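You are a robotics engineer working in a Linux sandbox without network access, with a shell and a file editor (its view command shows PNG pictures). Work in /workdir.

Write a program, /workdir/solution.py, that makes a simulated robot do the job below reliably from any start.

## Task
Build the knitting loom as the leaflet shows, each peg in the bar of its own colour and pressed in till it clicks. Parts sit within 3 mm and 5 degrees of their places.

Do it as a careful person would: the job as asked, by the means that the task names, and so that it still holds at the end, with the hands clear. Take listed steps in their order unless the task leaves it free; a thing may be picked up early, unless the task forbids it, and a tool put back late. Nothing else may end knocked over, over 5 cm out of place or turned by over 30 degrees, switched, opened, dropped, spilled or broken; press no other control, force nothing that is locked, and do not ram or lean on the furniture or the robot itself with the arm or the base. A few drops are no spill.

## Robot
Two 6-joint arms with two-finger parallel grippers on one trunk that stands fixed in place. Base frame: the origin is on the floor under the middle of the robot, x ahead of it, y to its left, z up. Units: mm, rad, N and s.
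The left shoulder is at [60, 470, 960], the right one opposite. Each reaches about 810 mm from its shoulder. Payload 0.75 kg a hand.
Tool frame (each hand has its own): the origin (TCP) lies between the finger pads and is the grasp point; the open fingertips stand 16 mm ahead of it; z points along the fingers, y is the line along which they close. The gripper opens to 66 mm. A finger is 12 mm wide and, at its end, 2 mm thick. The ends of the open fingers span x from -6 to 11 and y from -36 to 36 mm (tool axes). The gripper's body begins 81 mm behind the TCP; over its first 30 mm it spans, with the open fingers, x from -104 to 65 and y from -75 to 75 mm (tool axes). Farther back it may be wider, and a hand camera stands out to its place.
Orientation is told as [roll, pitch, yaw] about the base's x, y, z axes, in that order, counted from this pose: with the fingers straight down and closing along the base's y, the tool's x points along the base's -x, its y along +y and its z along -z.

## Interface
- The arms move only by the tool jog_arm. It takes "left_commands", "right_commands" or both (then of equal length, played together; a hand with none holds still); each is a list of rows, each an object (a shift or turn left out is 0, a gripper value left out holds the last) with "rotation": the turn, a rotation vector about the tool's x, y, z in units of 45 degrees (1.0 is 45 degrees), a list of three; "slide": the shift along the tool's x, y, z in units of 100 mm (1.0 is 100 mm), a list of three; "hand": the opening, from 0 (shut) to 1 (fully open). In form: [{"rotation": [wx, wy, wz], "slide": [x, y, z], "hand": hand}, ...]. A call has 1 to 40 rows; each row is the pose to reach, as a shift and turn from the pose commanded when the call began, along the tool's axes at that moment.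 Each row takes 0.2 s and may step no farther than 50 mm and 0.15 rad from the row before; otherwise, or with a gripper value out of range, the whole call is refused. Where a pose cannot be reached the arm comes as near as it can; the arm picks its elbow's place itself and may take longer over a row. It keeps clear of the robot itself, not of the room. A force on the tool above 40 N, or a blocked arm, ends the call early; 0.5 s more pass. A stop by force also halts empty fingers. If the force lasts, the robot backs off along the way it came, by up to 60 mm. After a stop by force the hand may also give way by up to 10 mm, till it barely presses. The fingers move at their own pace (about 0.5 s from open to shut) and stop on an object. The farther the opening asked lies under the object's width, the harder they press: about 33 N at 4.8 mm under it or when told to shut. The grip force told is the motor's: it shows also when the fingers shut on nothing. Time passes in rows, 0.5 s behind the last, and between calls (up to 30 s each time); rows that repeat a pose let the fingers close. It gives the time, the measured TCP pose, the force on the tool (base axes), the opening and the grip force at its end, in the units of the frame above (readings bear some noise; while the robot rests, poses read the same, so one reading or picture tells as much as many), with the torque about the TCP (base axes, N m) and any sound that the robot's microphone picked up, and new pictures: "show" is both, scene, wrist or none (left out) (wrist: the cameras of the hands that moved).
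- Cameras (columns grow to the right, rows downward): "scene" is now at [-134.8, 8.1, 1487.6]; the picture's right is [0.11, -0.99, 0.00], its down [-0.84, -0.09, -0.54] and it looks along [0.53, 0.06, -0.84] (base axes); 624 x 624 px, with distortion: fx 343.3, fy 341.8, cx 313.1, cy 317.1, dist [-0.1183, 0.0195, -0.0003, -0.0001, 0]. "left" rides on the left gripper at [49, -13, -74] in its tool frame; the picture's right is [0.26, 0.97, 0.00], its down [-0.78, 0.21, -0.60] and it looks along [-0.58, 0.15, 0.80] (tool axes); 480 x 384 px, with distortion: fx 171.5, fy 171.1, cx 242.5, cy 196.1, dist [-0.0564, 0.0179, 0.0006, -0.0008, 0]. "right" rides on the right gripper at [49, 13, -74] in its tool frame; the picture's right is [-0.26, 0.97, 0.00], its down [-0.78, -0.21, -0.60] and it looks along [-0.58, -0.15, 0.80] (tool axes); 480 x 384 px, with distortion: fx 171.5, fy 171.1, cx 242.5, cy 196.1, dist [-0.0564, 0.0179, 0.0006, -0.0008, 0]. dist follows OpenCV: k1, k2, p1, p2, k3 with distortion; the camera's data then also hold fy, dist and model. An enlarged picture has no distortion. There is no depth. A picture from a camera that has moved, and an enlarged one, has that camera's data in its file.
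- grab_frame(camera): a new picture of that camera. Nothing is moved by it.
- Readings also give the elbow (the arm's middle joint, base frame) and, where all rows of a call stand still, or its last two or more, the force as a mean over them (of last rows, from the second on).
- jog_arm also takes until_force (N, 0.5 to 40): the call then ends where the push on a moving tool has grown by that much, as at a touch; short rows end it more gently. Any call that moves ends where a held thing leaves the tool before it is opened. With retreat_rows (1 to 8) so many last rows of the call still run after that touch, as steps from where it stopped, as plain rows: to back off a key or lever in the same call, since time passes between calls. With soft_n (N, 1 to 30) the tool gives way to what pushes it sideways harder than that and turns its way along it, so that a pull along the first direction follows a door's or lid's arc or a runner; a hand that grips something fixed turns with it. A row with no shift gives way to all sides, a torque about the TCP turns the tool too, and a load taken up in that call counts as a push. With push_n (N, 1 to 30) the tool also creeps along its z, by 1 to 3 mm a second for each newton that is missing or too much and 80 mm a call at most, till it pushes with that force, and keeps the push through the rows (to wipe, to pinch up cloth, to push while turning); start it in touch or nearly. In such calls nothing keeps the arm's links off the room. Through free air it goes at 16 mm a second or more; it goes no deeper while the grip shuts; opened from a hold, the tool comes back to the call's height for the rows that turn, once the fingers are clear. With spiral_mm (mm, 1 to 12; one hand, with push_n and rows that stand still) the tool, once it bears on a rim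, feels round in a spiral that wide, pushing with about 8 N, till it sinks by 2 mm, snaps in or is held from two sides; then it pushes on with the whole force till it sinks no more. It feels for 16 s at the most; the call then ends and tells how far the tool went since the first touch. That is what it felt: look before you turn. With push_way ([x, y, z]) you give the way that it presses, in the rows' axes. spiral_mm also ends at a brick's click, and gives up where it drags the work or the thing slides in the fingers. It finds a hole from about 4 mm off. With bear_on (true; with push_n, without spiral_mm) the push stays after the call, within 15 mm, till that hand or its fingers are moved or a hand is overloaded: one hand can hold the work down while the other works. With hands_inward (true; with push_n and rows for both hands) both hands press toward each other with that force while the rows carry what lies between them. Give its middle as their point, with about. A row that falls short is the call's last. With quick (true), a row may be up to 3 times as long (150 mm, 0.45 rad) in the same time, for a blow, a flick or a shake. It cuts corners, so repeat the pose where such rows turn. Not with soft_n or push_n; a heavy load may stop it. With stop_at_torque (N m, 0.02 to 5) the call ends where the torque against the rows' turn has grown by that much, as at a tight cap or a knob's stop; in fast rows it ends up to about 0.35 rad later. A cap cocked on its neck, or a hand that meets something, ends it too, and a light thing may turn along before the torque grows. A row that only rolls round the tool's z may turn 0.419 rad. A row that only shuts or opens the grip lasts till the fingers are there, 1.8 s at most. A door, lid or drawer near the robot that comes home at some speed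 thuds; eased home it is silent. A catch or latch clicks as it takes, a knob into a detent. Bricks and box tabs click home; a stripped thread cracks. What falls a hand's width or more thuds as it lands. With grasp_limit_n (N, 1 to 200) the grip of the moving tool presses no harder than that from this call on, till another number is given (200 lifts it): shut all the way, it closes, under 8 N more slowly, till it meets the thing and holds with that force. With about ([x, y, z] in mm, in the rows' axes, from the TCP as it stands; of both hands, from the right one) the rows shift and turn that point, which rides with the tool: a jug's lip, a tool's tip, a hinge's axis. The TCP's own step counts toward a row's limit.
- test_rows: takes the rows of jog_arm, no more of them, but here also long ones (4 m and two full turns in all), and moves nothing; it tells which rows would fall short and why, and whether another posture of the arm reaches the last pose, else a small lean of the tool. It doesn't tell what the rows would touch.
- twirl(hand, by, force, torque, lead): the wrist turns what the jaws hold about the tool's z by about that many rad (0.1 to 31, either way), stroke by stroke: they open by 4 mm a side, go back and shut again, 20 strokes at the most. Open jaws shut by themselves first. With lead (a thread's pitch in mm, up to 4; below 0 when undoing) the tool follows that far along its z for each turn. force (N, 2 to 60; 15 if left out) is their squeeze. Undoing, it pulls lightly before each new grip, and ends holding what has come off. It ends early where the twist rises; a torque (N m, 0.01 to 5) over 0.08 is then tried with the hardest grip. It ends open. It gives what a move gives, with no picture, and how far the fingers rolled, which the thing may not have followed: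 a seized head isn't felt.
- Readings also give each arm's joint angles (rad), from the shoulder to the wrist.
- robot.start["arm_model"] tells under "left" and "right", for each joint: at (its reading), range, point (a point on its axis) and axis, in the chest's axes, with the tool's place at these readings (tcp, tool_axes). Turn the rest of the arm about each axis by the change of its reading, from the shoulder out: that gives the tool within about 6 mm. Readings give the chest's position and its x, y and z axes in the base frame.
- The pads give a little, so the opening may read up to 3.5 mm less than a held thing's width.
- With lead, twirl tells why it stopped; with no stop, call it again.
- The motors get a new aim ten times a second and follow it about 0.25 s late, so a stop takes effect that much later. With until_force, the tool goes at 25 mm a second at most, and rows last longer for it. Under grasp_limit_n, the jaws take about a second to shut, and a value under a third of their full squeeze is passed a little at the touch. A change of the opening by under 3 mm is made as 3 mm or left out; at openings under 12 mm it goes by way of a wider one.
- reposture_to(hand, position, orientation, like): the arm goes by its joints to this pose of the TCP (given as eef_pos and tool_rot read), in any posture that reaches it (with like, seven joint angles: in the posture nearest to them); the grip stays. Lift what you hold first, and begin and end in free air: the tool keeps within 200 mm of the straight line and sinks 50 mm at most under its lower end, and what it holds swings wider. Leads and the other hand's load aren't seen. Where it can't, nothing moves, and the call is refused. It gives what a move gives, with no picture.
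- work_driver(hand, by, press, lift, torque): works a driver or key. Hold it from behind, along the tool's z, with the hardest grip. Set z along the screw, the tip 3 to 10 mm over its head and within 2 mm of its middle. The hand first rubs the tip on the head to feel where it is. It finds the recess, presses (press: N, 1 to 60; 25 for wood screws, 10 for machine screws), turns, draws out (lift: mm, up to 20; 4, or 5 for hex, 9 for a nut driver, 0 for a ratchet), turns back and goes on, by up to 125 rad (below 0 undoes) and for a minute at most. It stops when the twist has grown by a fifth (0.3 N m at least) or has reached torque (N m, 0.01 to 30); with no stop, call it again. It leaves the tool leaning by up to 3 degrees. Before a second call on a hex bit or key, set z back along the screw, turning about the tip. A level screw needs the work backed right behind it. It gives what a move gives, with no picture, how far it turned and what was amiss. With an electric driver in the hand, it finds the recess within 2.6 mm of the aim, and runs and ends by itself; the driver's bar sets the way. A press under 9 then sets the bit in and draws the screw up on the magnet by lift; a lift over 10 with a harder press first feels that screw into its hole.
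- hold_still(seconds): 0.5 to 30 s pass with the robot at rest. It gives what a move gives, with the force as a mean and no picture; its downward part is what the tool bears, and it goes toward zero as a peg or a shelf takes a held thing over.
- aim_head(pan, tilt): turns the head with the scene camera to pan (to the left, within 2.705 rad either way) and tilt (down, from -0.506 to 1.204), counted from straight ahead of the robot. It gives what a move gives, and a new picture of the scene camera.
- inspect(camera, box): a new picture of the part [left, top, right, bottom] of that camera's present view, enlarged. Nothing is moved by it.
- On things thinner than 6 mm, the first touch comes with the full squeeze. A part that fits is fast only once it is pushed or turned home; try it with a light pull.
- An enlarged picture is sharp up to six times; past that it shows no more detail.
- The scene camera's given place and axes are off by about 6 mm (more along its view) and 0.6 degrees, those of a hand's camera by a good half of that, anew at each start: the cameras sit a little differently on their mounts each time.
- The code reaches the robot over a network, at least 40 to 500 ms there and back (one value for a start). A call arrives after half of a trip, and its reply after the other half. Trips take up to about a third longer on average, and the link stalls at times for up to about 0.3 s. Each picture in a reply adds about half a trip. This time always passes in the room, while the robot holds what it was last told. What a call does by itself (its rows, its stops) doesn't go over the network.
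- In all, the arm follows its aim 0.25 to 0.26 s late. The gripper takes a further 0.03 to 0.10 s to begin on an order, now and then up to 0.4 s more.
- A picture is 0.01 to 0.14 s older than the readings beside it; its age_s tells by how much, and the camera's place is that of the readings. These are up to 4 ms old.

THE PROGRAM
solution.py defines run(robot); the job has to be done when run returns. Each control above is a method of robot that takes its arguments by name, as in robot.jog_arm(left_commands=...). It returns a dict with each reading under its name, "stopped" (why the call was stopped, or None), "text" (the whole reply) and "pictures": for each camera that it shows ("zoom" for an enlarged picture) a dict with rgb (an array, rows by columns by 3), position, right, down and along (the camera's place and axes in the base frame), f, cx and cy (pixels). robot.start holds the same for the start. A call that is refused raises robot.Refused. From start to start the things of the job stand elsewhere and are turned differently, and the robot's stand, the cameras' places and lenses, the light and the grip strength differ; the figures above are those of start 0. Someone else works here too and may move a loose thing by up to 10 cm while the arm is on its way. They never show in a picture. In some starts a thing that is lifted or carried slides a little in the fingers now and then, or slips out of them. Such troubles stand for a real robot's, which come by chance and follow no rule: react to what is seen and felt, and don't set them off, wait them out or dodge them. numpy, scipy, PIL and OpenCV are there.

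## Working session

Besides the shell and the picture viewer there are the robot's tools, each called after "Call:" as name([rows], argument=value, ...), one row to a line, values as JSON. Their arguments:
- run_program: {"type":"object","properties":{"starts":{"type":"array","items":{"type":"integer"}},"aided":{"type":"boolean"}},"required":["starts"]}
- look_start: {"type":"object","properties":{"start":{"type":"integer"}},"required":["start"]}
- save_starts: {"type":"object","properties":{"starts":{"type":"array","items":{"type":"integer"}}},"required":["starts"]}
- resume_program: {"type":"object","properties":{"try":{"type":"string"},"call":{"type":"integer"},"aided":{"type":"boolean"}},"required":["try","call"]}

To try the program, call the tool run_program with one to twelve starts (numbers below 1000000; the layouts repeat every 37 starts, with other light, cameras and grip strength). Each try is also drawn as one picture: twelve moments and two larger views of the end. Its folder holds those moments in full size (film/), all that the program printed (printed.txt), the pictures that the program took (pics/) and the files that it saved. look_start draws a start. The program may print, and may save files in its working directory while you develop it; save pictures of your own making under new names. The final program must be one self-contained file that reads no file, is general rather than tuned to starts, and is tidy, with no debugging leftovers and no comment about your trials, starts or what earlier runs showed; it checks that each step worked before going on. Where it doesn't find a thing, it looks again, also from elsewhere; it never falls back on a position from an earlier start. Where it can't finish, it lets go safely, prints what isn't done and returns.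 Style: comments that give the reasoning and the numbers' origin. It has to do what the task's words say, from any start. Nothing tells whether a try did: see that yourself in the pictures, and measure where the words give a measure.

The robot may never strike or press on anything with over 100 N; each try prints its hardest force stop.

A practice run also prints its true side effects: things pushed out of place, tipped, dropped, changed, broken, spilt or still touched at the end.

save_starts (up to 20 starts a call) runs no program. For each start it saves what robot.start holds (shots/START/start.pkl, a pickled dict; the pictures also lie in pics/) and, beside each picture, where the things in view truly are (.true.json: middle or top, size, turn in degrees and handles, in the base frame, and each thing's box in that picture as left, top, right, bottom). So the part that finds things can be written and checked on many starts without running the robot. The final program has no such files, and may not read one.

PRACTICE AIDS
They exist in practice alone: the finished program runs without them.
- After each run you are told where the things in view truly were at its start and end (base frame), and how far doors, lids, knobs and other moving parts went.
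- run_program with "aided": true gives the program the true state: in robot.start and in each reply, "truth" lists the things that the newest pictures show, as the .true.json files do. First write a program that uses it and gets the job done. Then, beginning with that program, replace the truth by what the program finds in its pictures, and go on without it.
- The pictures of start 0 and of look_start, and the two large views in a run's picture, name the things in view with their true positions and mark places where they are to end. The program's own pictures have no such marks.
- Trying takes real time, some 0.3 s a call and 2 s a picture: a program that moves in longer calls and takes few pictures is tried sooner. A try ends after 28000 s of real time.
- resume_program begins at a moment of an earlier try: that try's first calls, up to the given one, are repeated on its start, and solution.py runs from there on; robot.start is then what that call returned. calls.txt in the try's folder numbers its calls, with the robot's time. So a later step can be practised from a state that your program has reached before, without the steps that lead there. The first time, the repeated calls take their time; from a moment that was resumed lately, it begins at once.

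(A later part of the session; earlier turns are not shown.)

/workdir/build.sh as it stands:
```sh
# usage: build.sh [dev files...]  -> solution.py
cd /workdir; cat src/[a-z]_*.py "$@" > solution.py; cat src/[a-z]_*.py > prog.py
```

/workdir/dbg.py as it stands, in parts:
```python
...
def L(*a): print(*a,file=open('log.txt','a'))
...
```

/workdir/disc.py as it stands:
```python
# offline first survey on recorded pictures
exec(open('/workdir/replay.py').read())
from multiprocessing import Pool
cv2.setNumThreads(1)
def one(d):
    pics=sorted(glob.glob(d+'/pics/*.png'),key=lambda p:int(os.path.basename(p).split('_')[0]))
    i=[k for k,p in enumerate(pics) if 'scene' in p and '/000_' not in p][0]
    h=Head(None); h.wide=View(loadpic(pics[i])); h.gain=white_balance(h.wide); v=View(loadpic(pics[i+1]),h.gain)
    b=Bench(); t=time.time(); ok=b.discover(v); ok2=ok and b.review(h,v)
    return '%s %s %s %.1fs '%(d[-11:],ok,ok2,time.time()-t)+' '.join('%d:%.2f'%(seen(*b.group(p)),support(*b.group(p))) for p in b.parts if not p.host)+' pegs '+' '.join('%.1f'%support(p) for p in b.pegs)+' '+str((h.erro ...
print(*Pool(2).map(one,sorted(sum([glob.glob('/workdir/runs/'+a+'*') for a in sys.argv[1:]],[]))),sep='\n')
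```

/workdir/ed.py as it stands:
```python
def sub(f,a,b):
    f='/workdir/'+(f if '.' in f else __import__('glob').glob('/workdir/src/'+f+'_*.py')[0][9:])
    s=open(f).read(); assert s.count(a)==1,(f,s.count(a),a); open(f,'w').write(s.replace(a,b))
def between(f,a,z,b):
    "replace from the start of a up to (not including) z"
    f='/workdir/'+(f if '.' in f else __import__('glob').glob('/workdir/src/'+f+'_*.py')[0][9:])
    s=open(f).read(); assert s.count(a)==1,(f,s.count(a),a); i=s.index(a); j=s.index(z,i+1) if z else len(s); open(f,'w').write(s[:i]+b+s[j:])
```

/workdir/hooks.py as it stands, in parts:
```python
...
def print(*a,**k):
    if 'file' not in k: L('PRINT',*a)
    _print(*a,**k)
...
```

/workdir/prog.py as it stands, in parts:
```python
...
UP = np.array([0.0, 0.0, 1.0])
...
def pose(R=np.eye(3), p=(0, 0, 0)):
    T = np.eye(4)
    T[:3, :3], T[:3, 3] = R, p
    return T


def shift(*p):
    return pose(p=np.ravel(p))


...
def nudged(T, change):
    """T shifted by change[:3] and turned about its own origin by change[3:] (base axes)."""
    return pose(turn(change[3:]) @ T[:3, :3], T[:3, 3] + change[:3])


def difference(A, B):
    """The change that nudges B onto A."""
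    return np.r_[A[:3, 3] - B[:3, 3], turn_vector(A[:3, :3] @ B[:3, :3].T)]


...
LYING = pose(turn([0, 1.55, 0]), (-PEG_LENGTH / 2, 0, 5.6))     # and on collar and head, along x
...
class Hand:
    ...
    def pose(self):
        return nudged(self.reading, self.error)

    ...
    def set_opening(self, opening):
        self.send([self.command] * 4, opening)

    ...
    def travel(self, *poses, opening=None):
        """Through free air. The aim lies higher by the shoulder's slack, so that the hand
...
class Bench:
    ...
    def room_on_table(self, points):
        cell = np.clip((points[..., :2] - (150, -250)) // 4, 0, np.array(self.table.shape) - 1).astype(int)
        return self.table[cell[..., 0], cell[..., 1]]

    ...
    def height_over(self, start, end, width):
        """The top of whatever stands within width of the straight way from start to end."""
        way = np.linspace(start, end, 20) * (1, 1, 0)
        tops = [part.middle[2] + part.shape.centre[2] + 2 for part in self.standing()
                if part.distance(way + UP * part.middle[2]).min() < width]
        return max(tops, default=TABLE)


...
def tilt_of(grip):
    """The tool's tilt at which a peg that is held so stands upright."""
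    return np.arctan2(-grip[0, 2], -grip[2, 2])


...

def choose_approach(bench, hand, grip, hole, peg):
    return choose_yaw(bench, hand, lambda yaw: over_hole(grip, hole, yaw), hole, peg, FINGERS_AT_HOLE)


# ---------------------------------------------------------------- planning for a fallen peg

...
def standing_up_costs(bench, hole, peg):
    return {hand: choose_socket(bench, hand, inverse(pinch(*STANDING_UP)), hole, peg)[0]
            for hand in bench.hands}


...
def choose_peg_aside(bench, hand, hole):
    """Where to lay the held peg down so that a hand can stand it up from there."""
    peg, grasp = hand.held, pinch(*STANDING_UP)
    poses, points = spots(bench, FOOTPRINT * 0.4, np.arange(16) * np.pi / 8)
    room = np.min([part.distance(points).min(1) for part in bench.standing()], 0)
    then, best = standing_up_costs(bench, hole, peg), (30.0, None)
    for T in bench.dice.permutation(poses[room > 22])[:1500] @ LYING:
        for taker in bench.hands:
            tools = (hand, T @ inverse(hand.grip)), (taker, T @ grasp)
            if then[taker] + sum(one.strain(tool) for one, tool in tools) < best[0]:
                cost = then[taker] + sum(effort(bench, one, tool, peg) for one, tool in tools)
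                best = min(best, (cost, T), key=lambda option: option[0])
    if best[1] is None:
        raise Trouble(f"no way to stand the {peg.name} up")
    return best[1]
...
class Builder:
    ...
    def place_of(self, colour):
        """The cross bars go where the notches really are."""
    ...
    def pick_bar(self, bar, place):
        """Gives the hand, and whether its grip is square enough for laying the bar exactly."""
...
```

```bash
cd /workdir && python3 - <<'EOF'
from ed import *
sub('f','''def choose_approach(bench, hand, grip, hole, peg):
''','''def choose_approach(bench, hand, grip, hole, peg):
    """(cost, yaw). Outside these tilts the camera does not see both the pin and the hole."""
    if not 0.1 < tilt_of(grip) < 1.1:
        return np.inf, None
''')
sub('f','''    then, best = standing_up_costs(bench, hole, peg), (30.0, None)
    for T in bench.dice.permutation(poses[room > 22])[:1500] @ LYING:''','''    poses = poses[(room > 22) & (bench.room_on_table(points).min(1) > 30)]      # it may roll
    then, best = standing_up_costs(bench, hole, peg), (30.0, None)
    for T in bench.dice.permutation(poses)[:1500] @ LYING:''')
EOF
cat > drops.py <<'EOF'
_mo=Builder.move_over; CNT={'peg':0,'bar':0}; DROPS={}
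def move_over(self,hand,goal,focus,opening=None):
    if not DROPS:
        DROPS['rng']=r=np.random.default_rng(int(abs(sum(SPY[0].start['left_eef_pos']))*10)+SEED)
        DROPS['bar']=[r.integers(1,7)] if r.random()<BARP else []; DROPS['peg']=[r.integers(1,7),r.integers(9,15)][:NPEG]; L('DROPS',DROPS['bar'],DROPS['peg'])
    if hand.held:
        kind='peg' if hand.held in self.bench.pegs else 'bar'; CNT[kind]+=1
        if CNT[kind] in DROPS[kind] and hand.located:
            f=float(np.clip(DROPS['rng'].uniform(-.1,1.1),0,1)); start,end=hand.pose,shift(45*UP)@goal
            safe=self.bench.height_over(start[:3,3],end[:3,3],90)+(45 if kind=='peg' else 25)+12
            mid=nudged(start,difference(end,start)*f)
            hand.travel(*[shift(max(safe-T[2,3],0)*UP)@T for T in(start,mid)]); L('DROP',hand.held.name,'f %.2f'%f,hand.pose[:3,3],'c',SPY[0].n)
            hand.set_opening(hand.opening+8); hand.set_opening(0)
    return _mo(self,hand,goal,focus,opening)
Builder.move_over=move_over
SEED,BARP,NPEG=0,.5,2
EOF
sh build.sh dbg.py hooks.py drops.py; python3 -c "exec(open('/workdir/solution.py').read())"; python3 - <<'EOF'
# crude undefined-name check
import ast,builtins
src=open('/workdir/prog.py').read(); t=ast.parse(src)
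defined=set(dir(builtins))
for n in ast.walk(t):
    if isinstance(n,(ast.FunctionDef,ast.ClassDef)): defined.add(n.name)
    if isinstance(n,ast.Name) and isinstance(n.ctx,ast.Store): defined.add(n.id)
    if isinstance(n,ast.arg): defined.add(n.arg)
    if isinstance(n,ast.alias): defined.add(n.asname or n.name)
    if isinstance(n,ast.ExceptHandler) and n.name: defined.add(n.name)
print({n.id for n in ast.walk(t) if isinstance(n,ast.Name) and n.id not in defined})
attrs={n.attr for n in ast.walk(t) if isinstance(n,ast.Attribute) and isinstance(n.ctx,ast.Store)}|defined
print({n.attr for n in ast.walk(t) if isinstance(n,ast.Attribute) and isinstance(n.value,ast.Name) and n.value.id in('self','hand','bench') and n.attr not in attrs})
EOF
python3 disc.py 033_start0 033_start17 033_start5 2>&1 | tail -8; sed -n '/def pick_bar/,/the pegs$/p' src/g_build.py
```

```text
set()
set()
/033_start0 True True 6.5s 311:0.97 315:0.94 320:0.97 319:0.95 1653:0.87 pegs 0.6 0.6 1.0 0.8 1.0 0.9 0.9 1.0 0.8 0.9 0.9 0.9 [  8.4   0.9 -12.8  -0.3   0.5   0.2]
033_start17 True True 6.5s 306:0.86 307:0.97 321:0.92 302:0.99 1779:0.88 pegs 0.7 0.6 0.9 0.9 1.0 0.8 1.0 0.9 0.8 0.8 0.9 0.9 [-3.3 -0.6  7.2  0.2  0.1  0.1]
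/033_start5 True True 6.1s 314:0.95 306:0.98 320:0.86 315:0.97 1656:0.80 pegs 0.6 0.5 0.9 0.7 1.0 0.8 0.9 0.9 0.5 0.9 1.0 0.9 [-2.6  0.   5.4 -0.7  0.3 -0.3]
033_start53 True True 6.2s 205:0.99 310:0.97 317:0.90 294:0.99 1764:0.85 pegs 0.7 0.5 0.9 0.8 1.0 0.9 1.0 1.0 0.6 0.8 1.0 0.9 [ 1.7  0.2 -2.5  0.2  0.5  0.1]
    def pick_bar(self, bar, place):
        """Gives the hand, and whether its grip is square enough for laying the bar exactly."""
        hand, grasp, square = choose_bar_grasp(self.bench, bar, place)
        self.take(hand, bar, lambda: bar.T @ grasp, BAR_OPENING if square else FULL_OPENING)
        hand.rise(35)
        # The pads centre the bar and turn it square to themselves, or part of the way.
        across = hand.grip[:3, 1] * np.sign(hand.grip[1, 1])
        askew = unit(np.cross(across, (0, 1, 0))) * np.arccos(min(across[1], 1))
        centred = shift(across * (across @ (PAD - hand.grip[:3, 3]))) @ hand.grip
        self.bench.seek_held(hand, hand.look(), [about_pads(turn(askew * share)) @ centred
                                                 for share in (1, 0.7, 0.4, 0)])
        return hand, square

    def add_bar(self, colour):
        """One move towards having this bar in its place."""
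        bars, hand, square = self.bench.bars, self.holder(), True
        bar, footprint = bars[colour], apply(self.place_of(colour), FOOTPRINT)
        in_the_way = [other for other in bars.values() if other is not bar
                      and other.colour not in self.joined and other.distance(footprint).min() < 12]
        # A bar that has fallen onto others has to go first.
        in_the_way = [other for other in bars.values() if other.perched] or in_the_way
        if not hand:
            first = in_the_way[-1] if in_the_way else bar
            hand, square = self.pick_bar(first, self.place_of(colour) if first is bar else None)
        if hand.held is bar and square and in_the_way in ([], [bar]):
            self.pink_tries += colour == PINK
            aim = shift(0, -GAP_ERROR * (colour == PINK), 0)
            place, guides = lambda: self.place_of(colour) @ aim, self.joined[:2]
        else:
            aside = choose_aside(self.bench, hand, self.site)
            place, guides = lambda: aside, []
        flip = bar_landing(self.bench, hand, hand.held, inverse(hand.grip), place())[1]
        self.lay(hand, lambda: place() @ flip, [bars[guide] for guide in guides])

    # ------------------------------------------------------------ the pegs
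```

```bash
cd /workdir && python3 - <<'EOF'
from ed import *
between('g','''        # A bar that has fallen onto others has to go first.''','''            self.pink_tries += ''','''        if not hand:
            # A bar that has fallen onto others has to go first.
            first = ([bar] + in_the_way + [other for other in bars.values() if other.perched])[-1]
            hand, square = self.pick_bar(first, self.place_of(colour) if first is bar else None)
        if hand.held is bar and square and not in_the_way:
''')
EOF
sh build.sh dbg.py hooks.py drops.py
```

```text
(no output)
```

Call:
run_program(starts=[74,75,76,77,78,80,81,82,83,87,89,92], aided=true)

```text
start 74: the program ran to its end; ended at 1339 s after 697 calls; force stops 1, the hardest at 40 N; side effects: none; picture: runs/034_start74/film.png
truly, at the start (base frame, mm): loom bar middle [474.0, 150.0, 749.0], turned -15.0 degrees; loom bar middle [476.0, 72.0, 749.0], turned -2.0 degrees; loom bar middle [304.0, 123.0, 749.0], turned 87.0 degrees; loom bar middle [624.0, 114.0, 749.0], turned 85.0 degrees; loom peg middle [442.0, -87.0, 770.0], turned 92.0 degrees; loom peg middle [550.0, -83.0, 770.0], turned 92.0 degrees; loom peg middle [405.0, -50.0, 770.0], turned 92.0 degrees; loom peg middle [513.0, -47.0, 770.0], turned 92.0 degrees; loom peg middle [477.0, -48.0, 770.0], turned 92.0 degrees; loom peg middle [585.0, -44.0, 770.0], turned 92.0 degrees; loom peg middle [514.0, -85.0, 770.0], turned 92.0 degrees; loom peg middle [586.0, -82.0, 770.0], turned 92.0 degrees; loom peg middle [441.0, -49.0, 770.0], turned 92.0 degrees; loom peg middle [478.0, -86.0, 770.0], turned 92.0 degrees; loom peg middle [549.0, -46.0, 770.0], turned 92.0 degrees; loom peg middle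 [406.0, -88.0, 770.0], turned 92.0 degrees
truly, at the end (base frame, mm): loom bar middle [342.0, 102.0, 749.0], turned 34.0 degrees; loom bar middle [390.0, 26.0, 749.0], turned 34.0 degrees; loom bar middle [329.0, 39.0, 749.0], turned 122.0 degrees; loom bar middle [404.0, 89.0, 749.0], turned 122.0 degrees; loom peg middle [305.0, 77.0, 768.0], turned 118.0 degrees; loom peg middle [380.0, 127.0, 768.0], turned 121.0 degrees; loom peg middle [353.0, 1.0, 768.0], turned 100.0 degrees; loom peg middle [402.0, 34.0, 768.0], turned 105.0 degrees; loom peg middle [330.0, 94.0, 768.0], turned 54.0 degrees; loom peg middle [355.0, 110.0, 768.0], turned 129.0 degrees; loom peg middle [428.0, 51.0, 768.0], turned 117.0 degrees; loom peg middle [378.0, 17.0, 768.0], turned 98.0 degrees; loom peg middle [337.0, 26.0, 768.0], turned 24.0 degrees; loom peg middle [321.0, 52.0, 768.0], turned 129.0 degrees; loom peg middle [396.0, 101.0, 768.0], turned 105.0 degrees; loom peg middle [412.0, 76.0, 768.0], turned 53.0 degrees
Looking again: cannot make out the teal peg.
The teal peg has slipped out of the fingers.
Looking again: cannot make out the yellow peg.
The yellow peg has slipped out of the fingers.
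Looking again: cannot make out the rack.
Looking again: the hand's camera knows nothing that it sees.
Looking again: the hand's camera knows nothing that it sees.
Looking again: the hand's camera knows nothing that it sees.
Looking again: stopped in row 3 (right hand): the force on the tool passed its limit at 40 N (the readings are from after the stop); the commanded pose is now the measured one.
Looking again: the hand does not settle.
Looking again: cannot make out the yellow peg.
The loom is built: four bars joined and twelve pegs clicked in.

start 75: the program ran to its end; ended at 877 s after 518 calls; force stops 0; side effects: none; picture: runs/034_start75/film.png
truly, at the start (base frame, mm): loom bar middle [419.0, 169.0, 749.0], turned 27.0 degrees; loom bar middle [469.0, 56.0, 749.0], turned 9.0 degrees; loom bar middle [305.0, 89.0, 749.0], turned 101.0 degrees; loom bar middle [575.0, 41.0, 749.0], turned 86.0 degrees; loom peg middle [370.0, -88.0, 770.0], turned 91.0 degrees; loom peg middle [478.0, -85.0, 770.0], turned 91.0 degrees; loom peg middle [333.0, -51.0, 770.0], turned 91.0 degrees; loom peg middle [441.0, -48.0, 770.0], turned 91.0 degrees; loom peg middle [405.0, -49.0, 770.0], turned 91.0 degrees; loom peg middle [513.0, -46.0, 770.0], turned 91.0 degrees; loom peg middle [442.0, -86.0, 770.0], turned 91.0 degrees; loom peg middle [514.0, -84.0, 770.0], turned 91.0 degrees; loom peg middle [369.0, -50.0, 770.0], turned 91.0 degrees; loom peg middle [406.0, -87.0, 770.0], turned 91.0 degrees; loom peg middle [477.0, -47.0, 770.0], turned 91.0 degrees; loom peg middle [334.0, -89.0, 770.0], turned 91.0 degrees
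truly, at the end (base frame, mm): loom bar middle [362.0, 117.0, 749.0], turned -6.0 degrees; loom bar middle [353.0, 28.0, 749.0], turned -6.0 degrees; loom bar middle [313.0, 77.0, 749.0], turned 84.0 degrees; loom bar middle [402.0, 68.0, 749.0], turned 84.0 degrees; loom peg middle [317.0, 121.0, 768.0], turned 142.0 degrees; loom peg middle [347.0, 118.0, 768.0], turned 147.0 degrees; loom peg middle [398.0, 23.0, 768.0], turned 99.0 degrees; loom peg middle [354.0, -16.0, 755.0], turned 28.0 degrees; loom peg middle [407.0, 112.0, 768.0], turned 90.0 degrees; loom peg middle [377.0, 115.0, 768.0], turned 116.0 degrees; loom peg middle [368.0, 26.0, 768.0], turned 93.0 degrees; loom peg middle [309.0, 32.0, 768.0], turned 162.0 degrees; loom peg middle [371.0, -47.0, 770.0], turned 92.0 degrees; loom peg middle [407.0, -84.0, 770.0], turned 91.0 degrees; loom peg middle [478.0, -45.0, 770.0], turned 91.0 degrees; loom peg middle [335.0, -85.0, 770.0], turned 91.0 degrees
Looking again: cannot make out the purple bar.
The purple bar has slipped out of the fingers.
Looking again: the purple bar does not go into its place.
Looking again: cannot make out the pink peg.
The pink peg has slipped out of the fingers.
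Looking again: cannot make out the pink peg.
Looking again: cannot make out the pink peg.
Looking again: cannot make out the pink peg.
Looking again: cannot make out the pink peg.
Looking again: cannot make out the pink peg.
Looking again: cannot make out the pink peg.
Looking again: cannot make out the pink peg.
Looking again: cannot make out the pink peg.
Not done: a pink peg, a purple peg, a purple peg, a yellow peg, a yellow peg

start 76: the program ran to its end; ended at 1264 s after 731 calls; force stops 0; side effects: none; picture: runs/034_start76/film.png
truly, at the start (base frame, mm): loom bar middle [424.0, 167.0, 749.0], turned 6.0 degrees; loom bar middle [479.0, 81.0, 749.0], turned -3.0 degrees; loom bar middle [357.0, 63.0, 749.0], turned 91.0 degrees; loom bar middle [615.0, 146.0, 749.0], turned 123.0 degrees; loom peg middle [447.0, -72.0, 770.0], turned 72.0 degrees; loom peg middle [550.0, -105.0, 770.0], turned 72.0 degrees; loom peg middle [425.0, -25.0, 770.0], turned 72.0 degrees; loom peg middle [528.0, -58.0, 770.0], turned 72.0 degrees; loom peg middle [493.0, -47.0, 770.0], turned 72.0 degrees; loom peg middle [596.0, -80.0, 770.0], turned 72.0 degrees; loom peg middle [516.0, -94.0, 770.0], turned 72.0 degrees; loom peg middle [584.0, -116.0, 770.0], turned 72.0 degrees; loom peg middle [459.0, -36.0, 770.0], turned 72.0 degrees; loom peg middle [482.0, -83.0, 770.0], turned 72.0 degrees; loom peg middle [562.0, -69.0, 770.0], turned 72.0 degrees; loom peg middle [413.0, -61.0, 770.0], turned 72.0 degrees
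truly, at the end (base frame, mm): loom bar middle [394.0, 107.0, 749.0], turned -24.0 degrees; loom bar middle [358.0, 25.0, 749.0], turned -24.0 degrees; loom bar middle [335.0, 84.0, 749.0], turned 66.0 degrees; loom bar middle [417.0, 47.0, 749.0], turned 66.0 degrees; loom peg middle [380.0, 113.0, 768.0], turned 83.0 degrees; loom peg middle [435.0, 88.0, 768.0], turned 88.0 degrees; loom peg middle [317.0, 43.0, 768.0], turned 100.0 degrees; loom peg middle [371.0, 19.0, 768.0], turned 159.0 degrees; loom peg middle [353.0, 125.0, 768.0], turned 94.0 degrees; loom peg middle [408.0, 101.0, 768.0], turned 79.0 degrees; loom peg middle [344.0, 31.0, 768.0], turned 82.0 degrees; loom peg middle [398.0, 6.0, 768.0], turned 93.0 degrees; loom peg middle [341.0, 98.0, 768.0], turned 86.0 degrees; loom peg middle [329.0, 71.0, 768.0], turned 93.0 degrees; loom peg middle [411.0, 33.0, 768.0], turned 93.0 degrees; loom peg middle [423.0, 61.0, 768.0], turned 114.0 degrees
Looking again: cannot make out the yellow bar.
The yellow bar has slipped out of the fingers.
Looking again: stopped in row 7 (left hand): the held thing left the tool; the commanded pose is now the measured one.
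The teal bar has slipped out of the fingers.
Looking again: cannot make out the pink peg.
The pink peg has slipped out of the fingers.
Looking again: cannot make out the pink peg.
Looking again: the fingers do not get down round the pink peg.
Looking again: cannot make out the pink peg.
The pink peg has slipped out of the fingers.
Looking again: the pink peg did not click.
The loom is built: four bars joined and twelve pegs clicked in.

start 77: the program ran to its end; ended at 1104 s after 657 calls; force stops 0; side effects: none; picture: runs/034_start77/film.png
truly, at the start (base frame, mm): loom bar middle [460.0, 190.0, 749.0], turned 9.0 degrees; loom bar middle [464.0, 98.0, 749.0], turned -32.0 degrees; loom bar middle [332.0, 164.0, 749.0], turned 84.0 degrees; loom bar middle [611.0, 116.0, 749.0], turned 85.0 degrees; loom peg middle [457.0, -103.0, 770.0], turned 106.0 degrees; loom peg middle [561.0, -74.0, 770.0], turned 106.0 degrees; loom peg middle [412.0, -76.0, 770.0], turned 106.0 degrees; loom peg middle [516.0, -47.0, 770.0], turned 106.0 degrees; loom peg middle [482.0, -57.0, 770.0], turned 106.0 degrees; loom peg middle [586.0, -27.0, 770.0], turned 106.0 degrees; loom peg middle [527.0, -83.0, 770.0], turned 106.0 degrees; loom peg middle [596.0, -64.0, 770.0], turned 106.0 degrees; loom peg middle [447.0, -66.0, 770.0], turned 106.0 degrees; loom peg middle [492.0, -93.0, 770.0], turned 106.0 degrees; loom peg middle [551.0, -37.0, 770.0], turned 106.0 degrees; loom peg middle [423.0, -113.0, 770.0], turned 106.0 degrees
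truly, at the end (base frame, mm): loom bar middle [384.0, 95.0, 749.0], turned -26.0 degrees; loom bar middle [343.0, 15.0, 749.0], turned -26.0 degrees; loom bar middle [323.0, 75.0, 749.0], turned 63.0 degrees; loom bar middle [404.0, 35.0, 749.0], turned 63.0 degrees; loom peg middle [398.0, 88.0, 768.0], turned 148.0 degrees; loom peg middle [425.0, 75.0, 768.0], turned 124.0 degrees; loom peg middle [302.0, 35.0, 768.0], turned 75.0 degrees; loom peg middle [341.0, 179.0, 746.0], turned -88.0 degrees; loom peg middle [344.0, 115.0, 768.0], turned 133.0 degrees; loom peg middle [371.0, 101.0, 768.0], turned 133.0 degrees; loom peg middle [383.0, -5.0, 768.0], turned 122.0 degrees; loom peg middle [356.0, 8.0, 768.0], turned 103.0 degrees; loom peg middle [449.0, -68.0, 770.0], turned 105.0 degrees; loom peg middle [494.0, -94.0, 770.0], turned 106.0 degrees; loom peg middle [554.0, -40.0, 770.0], turned 105.0 degrees; loom peg middle [425.0, -113.0, 770.0], turned 105.0 degrees
Looking again: cannot make out the pink peg.
The pink peg has slipped out of the fingers.
Looking again: cannot make out the pink peg.
Looking again: the hand does not settle.
Looking again: the pink peg does not go into its place.
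Looking again: the pink peg did not click.
Looking again: the pink peg does not find its hole.
Looking again: the hand's camera knows nothing that it sees.
Looking again: the hand's camera knows nothing that it sees.
Looking again: the hand's camera knows nothing that it sees.
Looking again: the hand's camera knows nothing that it sees.
Looking again: the hand's camera knows nothing that it sees.
Looking again: the hand's camera knows nothing that it sees.
Not done: a pink peg, a purple peg, a purple peg, a yellow peg, a yellow peg

start 78: the program ran to its end; ended at 692 s after 364 calls; force stops 0; side effects: none; picture: runs/034_start78/film.png
truly, at the start (base frame, mm): loom bar middle [427.0, 262.0, 749.0], turned 23.0 degrees; loom bar middle [404.0, 118.0, 749.0], turned 2.0 degrees; loom bar middle [309.0, 219.0, 749.0], turned 79.0 degrees; loom bar middle [620.0, 193.0, 749.0], turned 114.0 degrees; loom peg middle [423.0, 8.0, 770.0], turned 100.0 degrees; loom peg middle [530.0, 27.0, 770.0], turned 100.0 degrees; loom peg middle [381.0, 39.0, 770.0], turned 100.0 degrees; loom peg middle [488.0, 58.0, 770.0], turned 100.0 degrees; loom peg middle [452.0, 52.0, 770.0], turned 100.0 degrees; loom peg middle [558.0, 70.0, 770.0], turned 100.0 degrees; loom peg middle [494.0, 21.0, 770.0], turned 100.0 degrees; loom peg middle [565.0, 33.0, 770.0], turned 100.0 degrees; loom peg middle [417.0, 45.0, 770.0], turned 100.0 degrees; loom peg middle [459.0, 14.0, 770.0], turned 100.0 degrees; loom peg middle [523.0, 64.0, 770.0], turned 100.0 degrees; loom peg middle [388.0, 2.0, 770.0], turned 100.0 degrees
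truly, at the end (base frame, mm): loom bar middle [470.0, 236.0, 749.0], turned -32.0 degrees; loom bar middle [423.0, 159.0, 749.0], turned -32.0 degrees; loom bar middle [408.0, 221.0, 749.0], turned 59.0 degrees; loom bar middle [484.0, 174.0, 749.0], turned 59.0 degrees; loom peg middle [431.0, 260.0, 768.0], turned 108.0 degrees; loom peg middle [457.0, 244.0, 768.0], turned 160.0 degrees; loom peg middle [461.0, 136.0, 768.0], turned 95.0 degrees; loom peg middle [385.0, 182.0, 768.0], turned 79.0 degrees; loom peg middle [508.0, 212.0, 768.0], turned 99.0 degrees; loom peg middle [531.0, 112.0, 764.0], turned 103.0 degrees; loom peg middle [493.0, 24.0, 770.0], turned 99.0 degrees; loom peg middle [564.0, 36.0, 770.0], turned 99.0 degrees; loom peg middle [416.0, 49.0, 770.0], turned 100.0 degrees; loom peg middle [458.0, 18.0, 770.0], turned 99.0 degrees; loom peg middle [523.0, 67.0, 770.0], turned 99.0 degrees; loom peg middle [387.0, 6.0, 770.0], turned 99.0 degrees
Looking again: cannot make out the teal peg.
The teal peg has slipped out of the fingers.
Looking again: cannot make out the teal peg.
Looking again: cannot make out the teal peg.
Looking again: cannot make out the teal peg.
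Looking again: the pink peg did not click.
Looking again: cannot make out the teal peg.
Looking again: cannot make out the teal peg.
Looking again: cannot make out the teal peg.
Looking again: cannot make out the teal peg.
Not done: a pink peg, a pink peg, a teal peg, a purple peg, a purple peg, a yellow peg, a yellow peg

start 80: the program ran to its end; ended at 1268 s after 621 calls; force stops 0; side effects: none; picture: runs/034_start80/film.png
truly, at the start (base frame, mm): loom bar middle [430.0, 179.0, 749.0], turned 18.0 degrees; loom bar middle [435.0, 79.0, 749.0], turned -2.0 degrees; loom bar middle [334.0, 69.0, 749.0], turned 90.0 degrees; loom bar middle [552.0, 82.0, 749.0], turned 85.0 degrees; loom peg middle [421.0, -102.0, 770.0], turned 93.0 degrees; loom peg middle [529.0, -96.0, 770.0], turned 93.0 degrees; loom peg middle [383.0, -66.0, 770.0], turned 93.0 degrees; loom peg middle [491.0, -60.0, 770.0], turned 93.0 degrees; loom peg middle [455.0, -62.0, 770.0], turned 93.0 degrees; loom peg middle [563.0, -56.0, 770.0], turned 93.0 degrees; loom peg middle [493.0, -98.0, 770.0], turned 93.0 degrees; loom peg middle [565.0, -94.0, 770.0], turned 93.0 degrees; loom peg middle [419.0, -64.0, 770.0], turned 93.0 degrees; loom peg middle [457.0, -100.0, 770.0], turned 93.0 degrees; loom peg middle [527.0, -58.0, 770.0], turned 93.0 degrees; loom peg middle [385.0, -104.0, 770.0], turned 93.0 degrees
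truly, at the end (base frame, mm): loom bar middle [387.0, 104.0, 749.0], turned -25.0 degrees; loom bar middle [351.0, 22.0, 749.0], turned -25.0 degrees; loom bar middle [329.0, 82.0, 749.0], turned 66.0 degrees; loom bar middle [410.0, 44.0, 749.0], turned 66.0 degrees; loom peg middle [307.0, 107.0, 746.0], turned -51.0 degrees; loom peg middle [347.0, 123.0, 768.0], turned 125.0 degrees; loom peg middle [384.0, -60.0, 770.0], turned 106.0 degrees; loom peg middle [311.0, 41.0, 768.0], turned 114.0 degrees; loom peg middle [428.0, 86.0, 768.0], turned 143.0 degrees; loom peg middle [401.0, 98.0, 768.0], turned 124.0 degrees; loom peg middle [392.0, 3.0, 768.0], turned 106.0 degrees; loom peg middle [564.0, -94.0, 770.0], turned 91.0 degrees; loom peg middle [420.0, -59.0, 770.0], turned 94.0 degrees; loom peg middle [456.0, -97.0, 770.0], turned 92.0 degrees; loom peg middle [528.0, -57.0, 770.0], turned 91.0 degrees; loom peg middle [384.0, -98.0, 770.0], turned 108.0 degrees
Looking again: cannot make out the teal peg.
The teal peg has slipped out of the fingers.
Looking again: cannot make out the teal peg.
Looking again: cannot make out the teal peg.
Looking again: cannot make out the teal peg.
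Looking again: the hand does not settle.
Looking again: the hand's camera knows nothing that it sees.
Looking again: the hand does not settle.
Looking again: the hand does not settle.
Looking again: the pink peg did not click.
Looking again: the hand does not settle.
Looking again: the hand does not settle.
Looking again: the hand does not settle.
Looking again: the hand does not settle.
Looking again: cannot make out the teal peg.
The teal peg has slipped out of the fingers.
Not done: a pink peg, a pink peg, a teal peg, a purple peg, a purple peg, a yellow peg, a yellow peg

start 81: the program ran to its end; ended at 798 s after 435 calls; force stops 0; side effects: none; picture: runs/034_start81/film.png
truly, at the start (base frame, mm): loom bar middle [456.0, 178.0, 749.0], turned 1.0 degrees; loom bar middle [489.0, 83.0, 749.0], turned -2.0 degrees; loom bar middle [306.0, 193.0, 749.0], turned 105.0 degrees; loom bar middle [608.0, 100.0, 749.0], turned 105.0 degrees; loom peg middle [388.0, -87.0, 770.0], turned 99.0 degrees; loom peg middle [495.0, -71.0, 770.0], turned 99.0 degrees; loom peg middle [347.0, -55.0, 770.0], turned 99.0 degrees; loom peg middle [453.0, -39.0, 770.0], turned 99.0 degrees; loom peg middle [418.0, -44.0, 770.0], turned 99.0 degrees; loom peg middle [525.0, -28.0, 770.0], turned 99.0 degrees; loom peg middle [459.0, -76.0, 770.0], turned 99.0 degrees; loom peg middle [530.0, -65.0, 770.0], turned 99.0 degrees; loom peg middle [382.0, -50.0, 770.0], turned 99.0 degrees; loom peg middle [424.0, -82.0, 770.0], turned 99.0 degrees; loom peg middle [489.0, -33.0, 770.0], turned 99.0 degrees; loom peg middle [353.0, -93.0, 770.0], turned 99.0 degrees
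truly, at the end (base frame, mm): loom bar middle [355.0, 119.0, 749.0], turned -3.0 degrees; loom bar middle [350.0, 30.0, 749.0], turned -3.0 degrees; loom bar middle [307.0, 77.0, 749.0], turned 87.0 degrees; loom bar middle [398.0, 72.0, 749.0], turned 87.0 degrees; loom peg middle [370.0, 119.0, 768.0], turned 134.0 degrees; loom peg middle [310.0, 122.0, 768.0], turned 128.0 degrees; loom peg middle [349.0, -53.0, 770.0], turned 98.0 degrees; loom peg middle [456.0, -38.0, 770.0], turned 97.0 degrees; loom peg middle [400.0, 117.0, 768.0], turned 146.0 degrees; loom peg middle [469.0, 37.0, 746.0], turned -177.0 degrees; loom peg middle [305.0, 32.0, 768.0], turned 116.0 degrees; loom peg middle [394.0, 27.0, 768.0], turned 111.0 degrees; loom peg middle [385.0, -48.0, 770.0], turned 98.0 degrees; loom peg middle [425.0, -80.0, 770.0], turned 97.0 degrees; loom peg middle [492.0, -34.0, 770.0], turned 97.0 degrees; loom peg middle [354.0, -90.0, 770.0], turned 97.0 degrees
Looking again: cannot make out the teal peg.
The teal peg has slipped out of the fingers.
Looking again: cannot make out the teal peg.
Looking again: cannot make out the teal peg.
Looking again: cannot make out the teal peg.
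Looking again: cannot make out the teal peg.
Looking again: the pink peg did not click.
Looking again: cannot make out the teal peg.
Looking again: cannot make out the teal peg.
Looking again: cannot make out the teal peg.
Not done: a pink peg, a pink peg, a teal peg, a purple peg, a purple peg, a yellow peg, a yellow peg

start 82: the program ran to its end; ended at 754 s after 442 calls; force stops 0; side effects: none; picture: runs/034_start82/film.png
truly, at the start (base frame, mm): loom bar middle [452.0, 133.0, 749.0], turned -17.0 degrees; loom bar middle [438.0, 44.0, 749.0], turned 15.0 degrees; loom bar middle [338.0, 167.0, 749.0], turned 101.0 degrees; loom bar middle [621.0, 86.0, 749.0], turned 116.0 degrees; loom peg middle [400.0, -73.0, 770.0], turned 83.0 degrees; loom peg middle [507.0, -87.0, 770.0], turned 83.0 degrees; loom peg middle [369.0, -31.0, 770.0], turned 83.0 degrees; loom peg middle [476.0, -45.0, 770.0], turned 83.0 degrees; loom peg middle [440.0, -40.0, 770.0], turned 83.0 degrees; loom peg middle [547.0, -54.0, 770.0], turned 83.0 degrees; loom peg middle [471.0, -83.0, 770.0], turned 83.0 degrees; loom peg middle [543.0, -92.0, 770.0], turned 83.0 degrees; loom peg middle [405.0, -36.0, 770.0], turned 83.0 degrees; loom peg middle [435.0, -78.0, 770.0], turned 83.0 degrees; loom peg middle [512.0, -50.0, 770.0], turned 83.0 degrees; loom peg middle [364.0, -69.0, 770.0], turned 83.0 degrees
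truly, at the end (base frame, mm): loom bar middle [358.0, 129.0, 749.0], turned -7.0 degrees; loom bar middle [347.0, 39.0, 749.0], turned -7.0 degrees; loom bar middle [308.0, 90.0, 749.0], turned 83.0 degrees; loom bar middle [397.0, 79.0, 749.0], turned 83.0 degrees; loom peg middle [373.0, 127.0, 768.0], turned 66.0 degrees; loom peg middle [313.0, 135.0, 768.0], turned 124.0 degrees; loom peg middle [303.0, 45.0, 768.0], turned 78.0 degrees; loom peg middle [392.0, 34.0, 768.0], turned 95.0 degrees; loom peg middle [402.0, 123.0, 768.0], turned 48.0 degrees; loom peg middle [343.0, 131.0, 768.0], turned 97.0 degrees; loom peg middle [362.0, 38.0, 768.0], turned 88.0 degrees; loom peg middle [375.0, -9.0, 764.0], turned 100.0 degrees; loom peg middle [407.0, -37.0, 770.0], turned 82.0 degrees; loom peg middle [438.0, -78.0, 770.0], turned 83.0 degrees; loom peg middle [513.0, -50.0, 770.0], turned 83.0 degrees; loom peg middle [367.0, -69.0, 770.0], turned 82.0 degrees
Looking again: cannot make out the pink peg.
The pink peg has slipped out of the fingers.
Looking again: cannot make out the pink peg.
Looking again: cannot make out the pink peg.
Looking again: cannot make out the pink peg.
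Looking again: cannot make out the pink peg.
Looking again: cannot make out the pink peg.
Looking again: cannot make out the pink peg.
Looking again: cannot make out the pink peg.
Looking again: cannot make out the pink peg.
Not done: a pink peg, a purple peg, a purple peg, a yellow peg, a yellow peg

start 83: the program ran to its end; ended at 1013 s after 636 calls; force stops 0; side effects: none; picture: runs/034_start83/film.png
truly, at the start (base frame, mm): loom bar middle [428.0, 169.0, 749.0], turned -4.0 degrees; loom bar middle [441.0, 68.0, 749.0], turned -19.0 degrees; loom bar middle [303.0, 186.0, 749.0], turned 86.0 degrees; loom bar middle [572.0, 166.0, 749.0], turned 58.0 degrees; loom peg middle [412.0, -59.0, 770.0], turned 85.0 degrees; loom peg middle [519.0, -68.0, 770.0], turned 85.0 degrees; loom peg middle [379.0, -18.0, 770.0], turned 85.0 degrees; loom peg middle [487.0, -27.0, 770.0], turned 85.0 degrees; loom peg middle [451.0, -24.0, 770.0], turned 85.0 degrees; loom peg middle [559.0, -33.0, 770.0], turned 85.0 degrees; loom peg middle [484.0, -65.0, 770.0], turned 85.0 degrees; loom peg middle [555.0, -71.0, 770.0], turned 85.0 degrees; loom peg middle [415.0, -21.0, 770.0], turned 85.0 degrees; loom peg middle [448.0, -62.0, 770.0], turned 85.0 degrees; loom peg middle [523.0, -30.0, 770.0], turned 85.0 degrees; loom peg middle [376.0, -56.0, 770.0], turned 85.0 degrees
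truly, at the end (base frame, mm): loom bar middle [452.0, 107.0, 749.0], turned -75.0 degrees; loom bar middle [365.0, 86.0, 749.0], turned -75.0 degrees; loom bar middle [397.0, 140.0, 749.0], turned 14.0 degrees; loom bar middle [420.0, 54.0, 749.0], turned 14.0 degrees; loom peg middle [441.0, 151.0, 768.0], turned 91.0 degrees; loom peg middle [449.0, 122.0, 768.0], turned 148.0 degrees; loom peg middle [377.0, 43.0, 768.0], turned 34.0 degrees; loom peg middle [353.0, 130.0, 768.0], turned 41.0 degrees; loom peg middle [464.0, 64.0, 768.0], turned 44.0 degrees; loom peg middle [456.0, 93.0, 768.0], turned 15.0 degrees; loom peg middle [485.0, -62.0, 770.0], turned 84.0 degrees; loom peg middle [557.0, -70.0, 770.0], turned 84.0 degrees; loom peg middle [418.0, -17.0, 770.0], turned 84.0 degrees; loom peg middle [450.0, -59.0, 770.0], turned 84.0 degrees; loom peg middle [525.0, -29.0, 770.0], turned 83.0 degrees; loom peg middle [378.0, -51.0, 770.0], turned 84.0 degrees
Looking again: cannot make out the yellow bar.
The yellow bar has slipped out of the fingers.
Looking again: cannot make out the teal peg.
The teal peg has slipped out of the fingers.
Looking again: the hand does not settle.
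Looking again: the hand does not settle.
Looking again: the hand does not settle.
Looking again: the hand does not settle.
Looking again: the hand does not settle.
solution.py:673: RuntimeWarning: invalid value encountered in sqrt
  excess = np.hypot(*line[:2]) - np.sqrt(STRETCH ** 2 - line[2] ** 2)
ValueError: cannot convert float NaN to integer

start 87: the program ran to its end; ended at 750 s after 343 calls; force stops 0; side effects: none; picture: runs/034_start87/film.png
truly, at the start (base frame, mm): loom bar middle [434.0, 193.0, 749.0], turned 9.0 degrees; loom bar middle [483.0, 81.0, 749.0], turned 5.0 degrees; loom bar middle [285.0, 74.0, 749.0], turned 95.0 degrees; loom bar middle [590.0, 66.0, 749.0], turned 101.0 degrees; loom peg middle [425.0, -120.0, 770.0], turned 92.0 degrees; loom peg middle [533.0, -116.0, 770.0], turned 92.0 degrees; loom peg middle [387.0, -83.0, 770.0], turned 92.0 degrees; loom peg middle [495.0, -79.0, 770.0], turned 92.0 degrees; loom peg middle [459.0, -81.0, 770.0], turned 92.0 degrees; loom peg middle [567.0, -77.0, 770.0], turned 92.0 degrees; loom peg middle [497.0, -117.0, 770.0], turned 92.0 degrees; loom peg middle [569.0, -115.0, 770.0], turned 92.0 degrees; loom peg middle [423.0, -82.0, 770.0], turned 92.0 degrees; loom peg middle [461.0, -119.0, 770.0], turned 92.0 degrees; loom peg middle [531.0, -78.0, 770.0], turned 92.0 degrees; loom peg middle [389.0, -121.0, 770.0], turned 92.0 degrees
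truly, at the end (base frame, mm): loom bar middle [366.0, 80.0, 749.0], turned -18.0 degrees; loom bar middle [338.0, -5.0, 749.0], turned -18.0 degrees; loom bar middle [310.0, 51.0, 749.0], turned 72.0 degrees; loom bar middle [395.0, 24.0, 749.0], turned 72.0 degrees; loom peg middle [425.0, -120.0, 770.0], turned 92.0 degrees; loom peg middle [409.0, 66.0, 768.0], turned 123.0 degrees; loom peg middle [388.0, -83.0, 770.0], turned 92.0 degrees; loom peg middle [495.0, -80.0, 770.0], turned 92.0 degrees; loom peg middle [350.0, 54.0, 764.0], turned 124.0 degrees; loom peg middle [567.0, -78.0, 770.0], turned 92.0 degrees; loom peg middle [497.0, -118.0, 770.0], turned 92.0 degrees; loom peg middle [569.0, -116.0, 770.0], turned 92.0 degrees; loom peg middle [424.0, -82.0, 770.0], turned 92.0 degrees; loom peg middle [461.0, -119.0, 770.0], turned 92.0 degrees; loom peg middle [531.0, -79.0, 770.0], turned 92.0 degrees; loom peg middle [389.0, -121.0, 770.0], turned 92.0 degrees
Looking again: cannot make out the teal peg.
The teal peg has slipped out of the fingers.
Looking again: cannot make out the teal peg.
Looking again: cannot make out the teal peg.
Looking again: cannot make out the teal peg.
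Looking again: cannot make out the teal peg.
Looking again: cannot make out the teal peg.
Looking again: cannot make out the teal peg.
Looking again: cannot make out the teal peg.
Not done: a pink peg, a pink peg, a teal peg, a pink peg, a pink peg, a teal peg, a teal peg, a purple peg, a purple peg, a yellow peg, a yellow peg

start 89: the program ran to its end; ended at 436 s after 234 calls; force stops 0; side effects: none; picture: runs/034_start89/film.png
truly, at the start (base frame, mm): loom bar middle [415.0, 161.0, 749.0], turned -6.0 degrees; loom bar middle [414.0, -7.0, 749.0], turned -16.0 degrees; loom bar middle [300.0, 92.0, 749.0], turned 106.0 degrees; loom bar middle [589.0, 75.0, 749.0], turned 62.0 degrees; loom peg middle [371.0, -104.0, 770.0], turned 90.0 degrees; loom peg middle [479.0, -104.0, 770.0], turned 90.0 degrees; loom peg middle [335.0, -66.0, 770.0], turned 90.0 degrees; loom peg middle [443.0, -66.0, 770.0], turned 90.0 degrees; loom peg middle [407.0, -66.0, 770.0], turned 90.0 degrees; loom peg middle [515.0, -66.0, 770.0], turned 90.0 degrees; loom peg middle [443.0, -104.0, 770.0], turned 90.0 degrees; loom peg middle [515.0, -104.0, 770.0], turned 90.0 degrees; loom peg middle [371.0, -66.0, 770.0], turned 90.0 degrees; loom peg middle [407.0, -104.0, 770.0], turned 90.0 degrees; loom peg middle [479.0, -66.0, 770.0], turned 90.0 degrees; loom peg middle [335.0, -104.0, 770.0], turned 90.0 degrees
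truly, at the end (base frame, mm): loom bar middle [364.0, 96.0, 749.0], turned -17.0 degrees; loom bar middle [338.0, 10.0, 749.0], turned -17.0 degrees; loom bar middle [308.0, 66.0, 749.0], turned 73.0 degrees; loom bar middle [532.0, 102.0, 750.0], turned 94.0 degrees; loom peg middle [371.0, -104.0, 770.0], turned 90.0 degrees; loom peg middle [479.0, -104.0, 770.0], turned 90.0 degrees; loom peg middle [335.0, -66.0, 770.0], turned 90.0 degrees; loom peg middle [443.0, -66.0, 770.0], turned 90.0 degrees; loom peg middle [407.0, -66.0, 770.0], turned 90.0 degrees; loom peg middle [515.0, -66.0, 770.0], turned 90.0 degrees; loom peg middle [443.0, -104.0, 770.0], turned 90.0 degrees; loom peg middle [515.0, -104.0, 770.0], turned 90.0 degrees; loom peg middle [371.0, -66.0, 770.0], turned 90.0 degrees; loom peg middle [407.0, -104.0, 770.0], turned 90.0 degrees; loom peg middle [479.0, -66.0, 770.0], turned 90.0 degrees; loom peg middle [335.0, -104.0, 770.0], turned 90.0 degrees
Looking again: cannot make out the purple bar.
The purple bar has slipped out of the fingers.
Looking again: cannot make out the purple bar.
Looking again: cannot make out the purple bar.
Looking again: cannot make out the purple bar.
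Looking again: cannot make out the purple bar.
Looking again: cannot make out the purple bar.
Looking again: cannot make out the purple bar.
Looking again: cannot make out the purple bar.
Not done: the purple bar, a pink peg, a pink peg, a teal peg, a teal peg, a pink peg, a pink peg, a teal peg, a teal peg, a purple peg, a purple peg, a yellow peg, a yellow peg

start 92: the program ran to its end; ended at 1730 s after 1089 calls; force stops 0; side effects: none; picture: runs/034_start92/film.png
truly, at the start (base frame, mm): loom bar middle [427.0, 174.0, 749.0], turned -25.0 degrees; loom bar middle [411.0, 60.0, 749.0], turned -34.0 degrees; loom bar middle [297.0, 96.0, 749.0], turned 89.0 degrees; loom bar middle [601.0, 126.0, 749.0], turned 76.0 degrees; loom peg middle [441.0, -97.0, 770.0], turned 89.0 degrees; loom peg middle [549.0, -99.0, 770.0], turned 89.0 degrees; loom peg middle [406.0, -59.0, 770.0], turned 89.0 degrees; loom peg middle [514.0, -61.0, 770.0], turned 89.0 degrees; loom peg middle [478.0, -60.0, 770.0], turned 89.0 degrees; loom peg middle [586.0, -62.0, 770.0], turned 89.0 degrees; loom peg middle [513.0, -99.0, 770.0], turned 89.0 degrees; loom peg middle [585.0, -100.0, 770.0], turned 89.0 degrees; loom peg middle [442.0, -59.0, 770.0], turned 89.0 degrees; loom peg middle [477.0, -98.0, 770.0], turned 89.0 degrees; loom peg middle [550.0, -61.0, 770.0], turned 89.0 degrees; loom peg middle [405.0, -97.0, 770.0], turned 89.0 degrees
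truly, at the end (base frame, mm): loom bar middle [368.0, 118.0, 749.0], turned -16.0 degrees; loom bar middle [344.0, 31.0, 749.0], turned -16.0 degrees; loom bar middle [313.0, 87.0, 749.0], turned 74.0 degrees; loom bar middle [399.0, 62.0, 749.0], turned 74.0 degrees; loom peg middle [325.0, 130.0, 768.0], turned 118.0 degrees; loom peg middle [411.0, 105.0, 768.0], turned 116.0 degrees; loom peg middle [405.0, -61.0, 770.0], turned 89.0 degrees; loom peg middle [301.0, 43.0, 768.0], turned 112.0 degrees; loom peg middle [430.0, -15.0, 764.0], turned 102.0 degrees; loom peg middle [382.0, 113.0, 768.0], turned 114.0 degrees; loom peg middle [387.0, 19.0, 768.0], turned 103.0 degrees; loom peg middle [584.0, -102.0, 770.0], turned 89.0 degrees; loom peg middle [441.0, -62.0, 770.0], turned 89.0 degrees; loom peg middle [476.0, -100.0, 770.0], turned 89.0 degrees; loom peg middle [549.0, -63.0, 770.0], turned 89.0 degrees; loom peg middle [404.0, -99.0, 770.0], turned 89.0 degrees
Looking again: cannot make out the pink bar.
The pink bar has slipped out of the fingers.
Looking again: cannot make out the pink bar.
Looking again: cannot make out the teal peg.
The teal peg has slipped out of the fingers.
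Looking again: cannot make out the teal peg.
Looking again: cannot make out the teal peg.
Looking again: cannot make out the teal peg.
Looking again: cannot make out the teal peg.
Looking again: cannot make out the teal peg.
Looking again: cannot make out the teal peg.
Looking again: the pink peg did not click.
Not done: a pink peg, a pink peg, a pink peg, a teal peg, a purple peg, a purple peg, a yellow peg, a yellow peg
```

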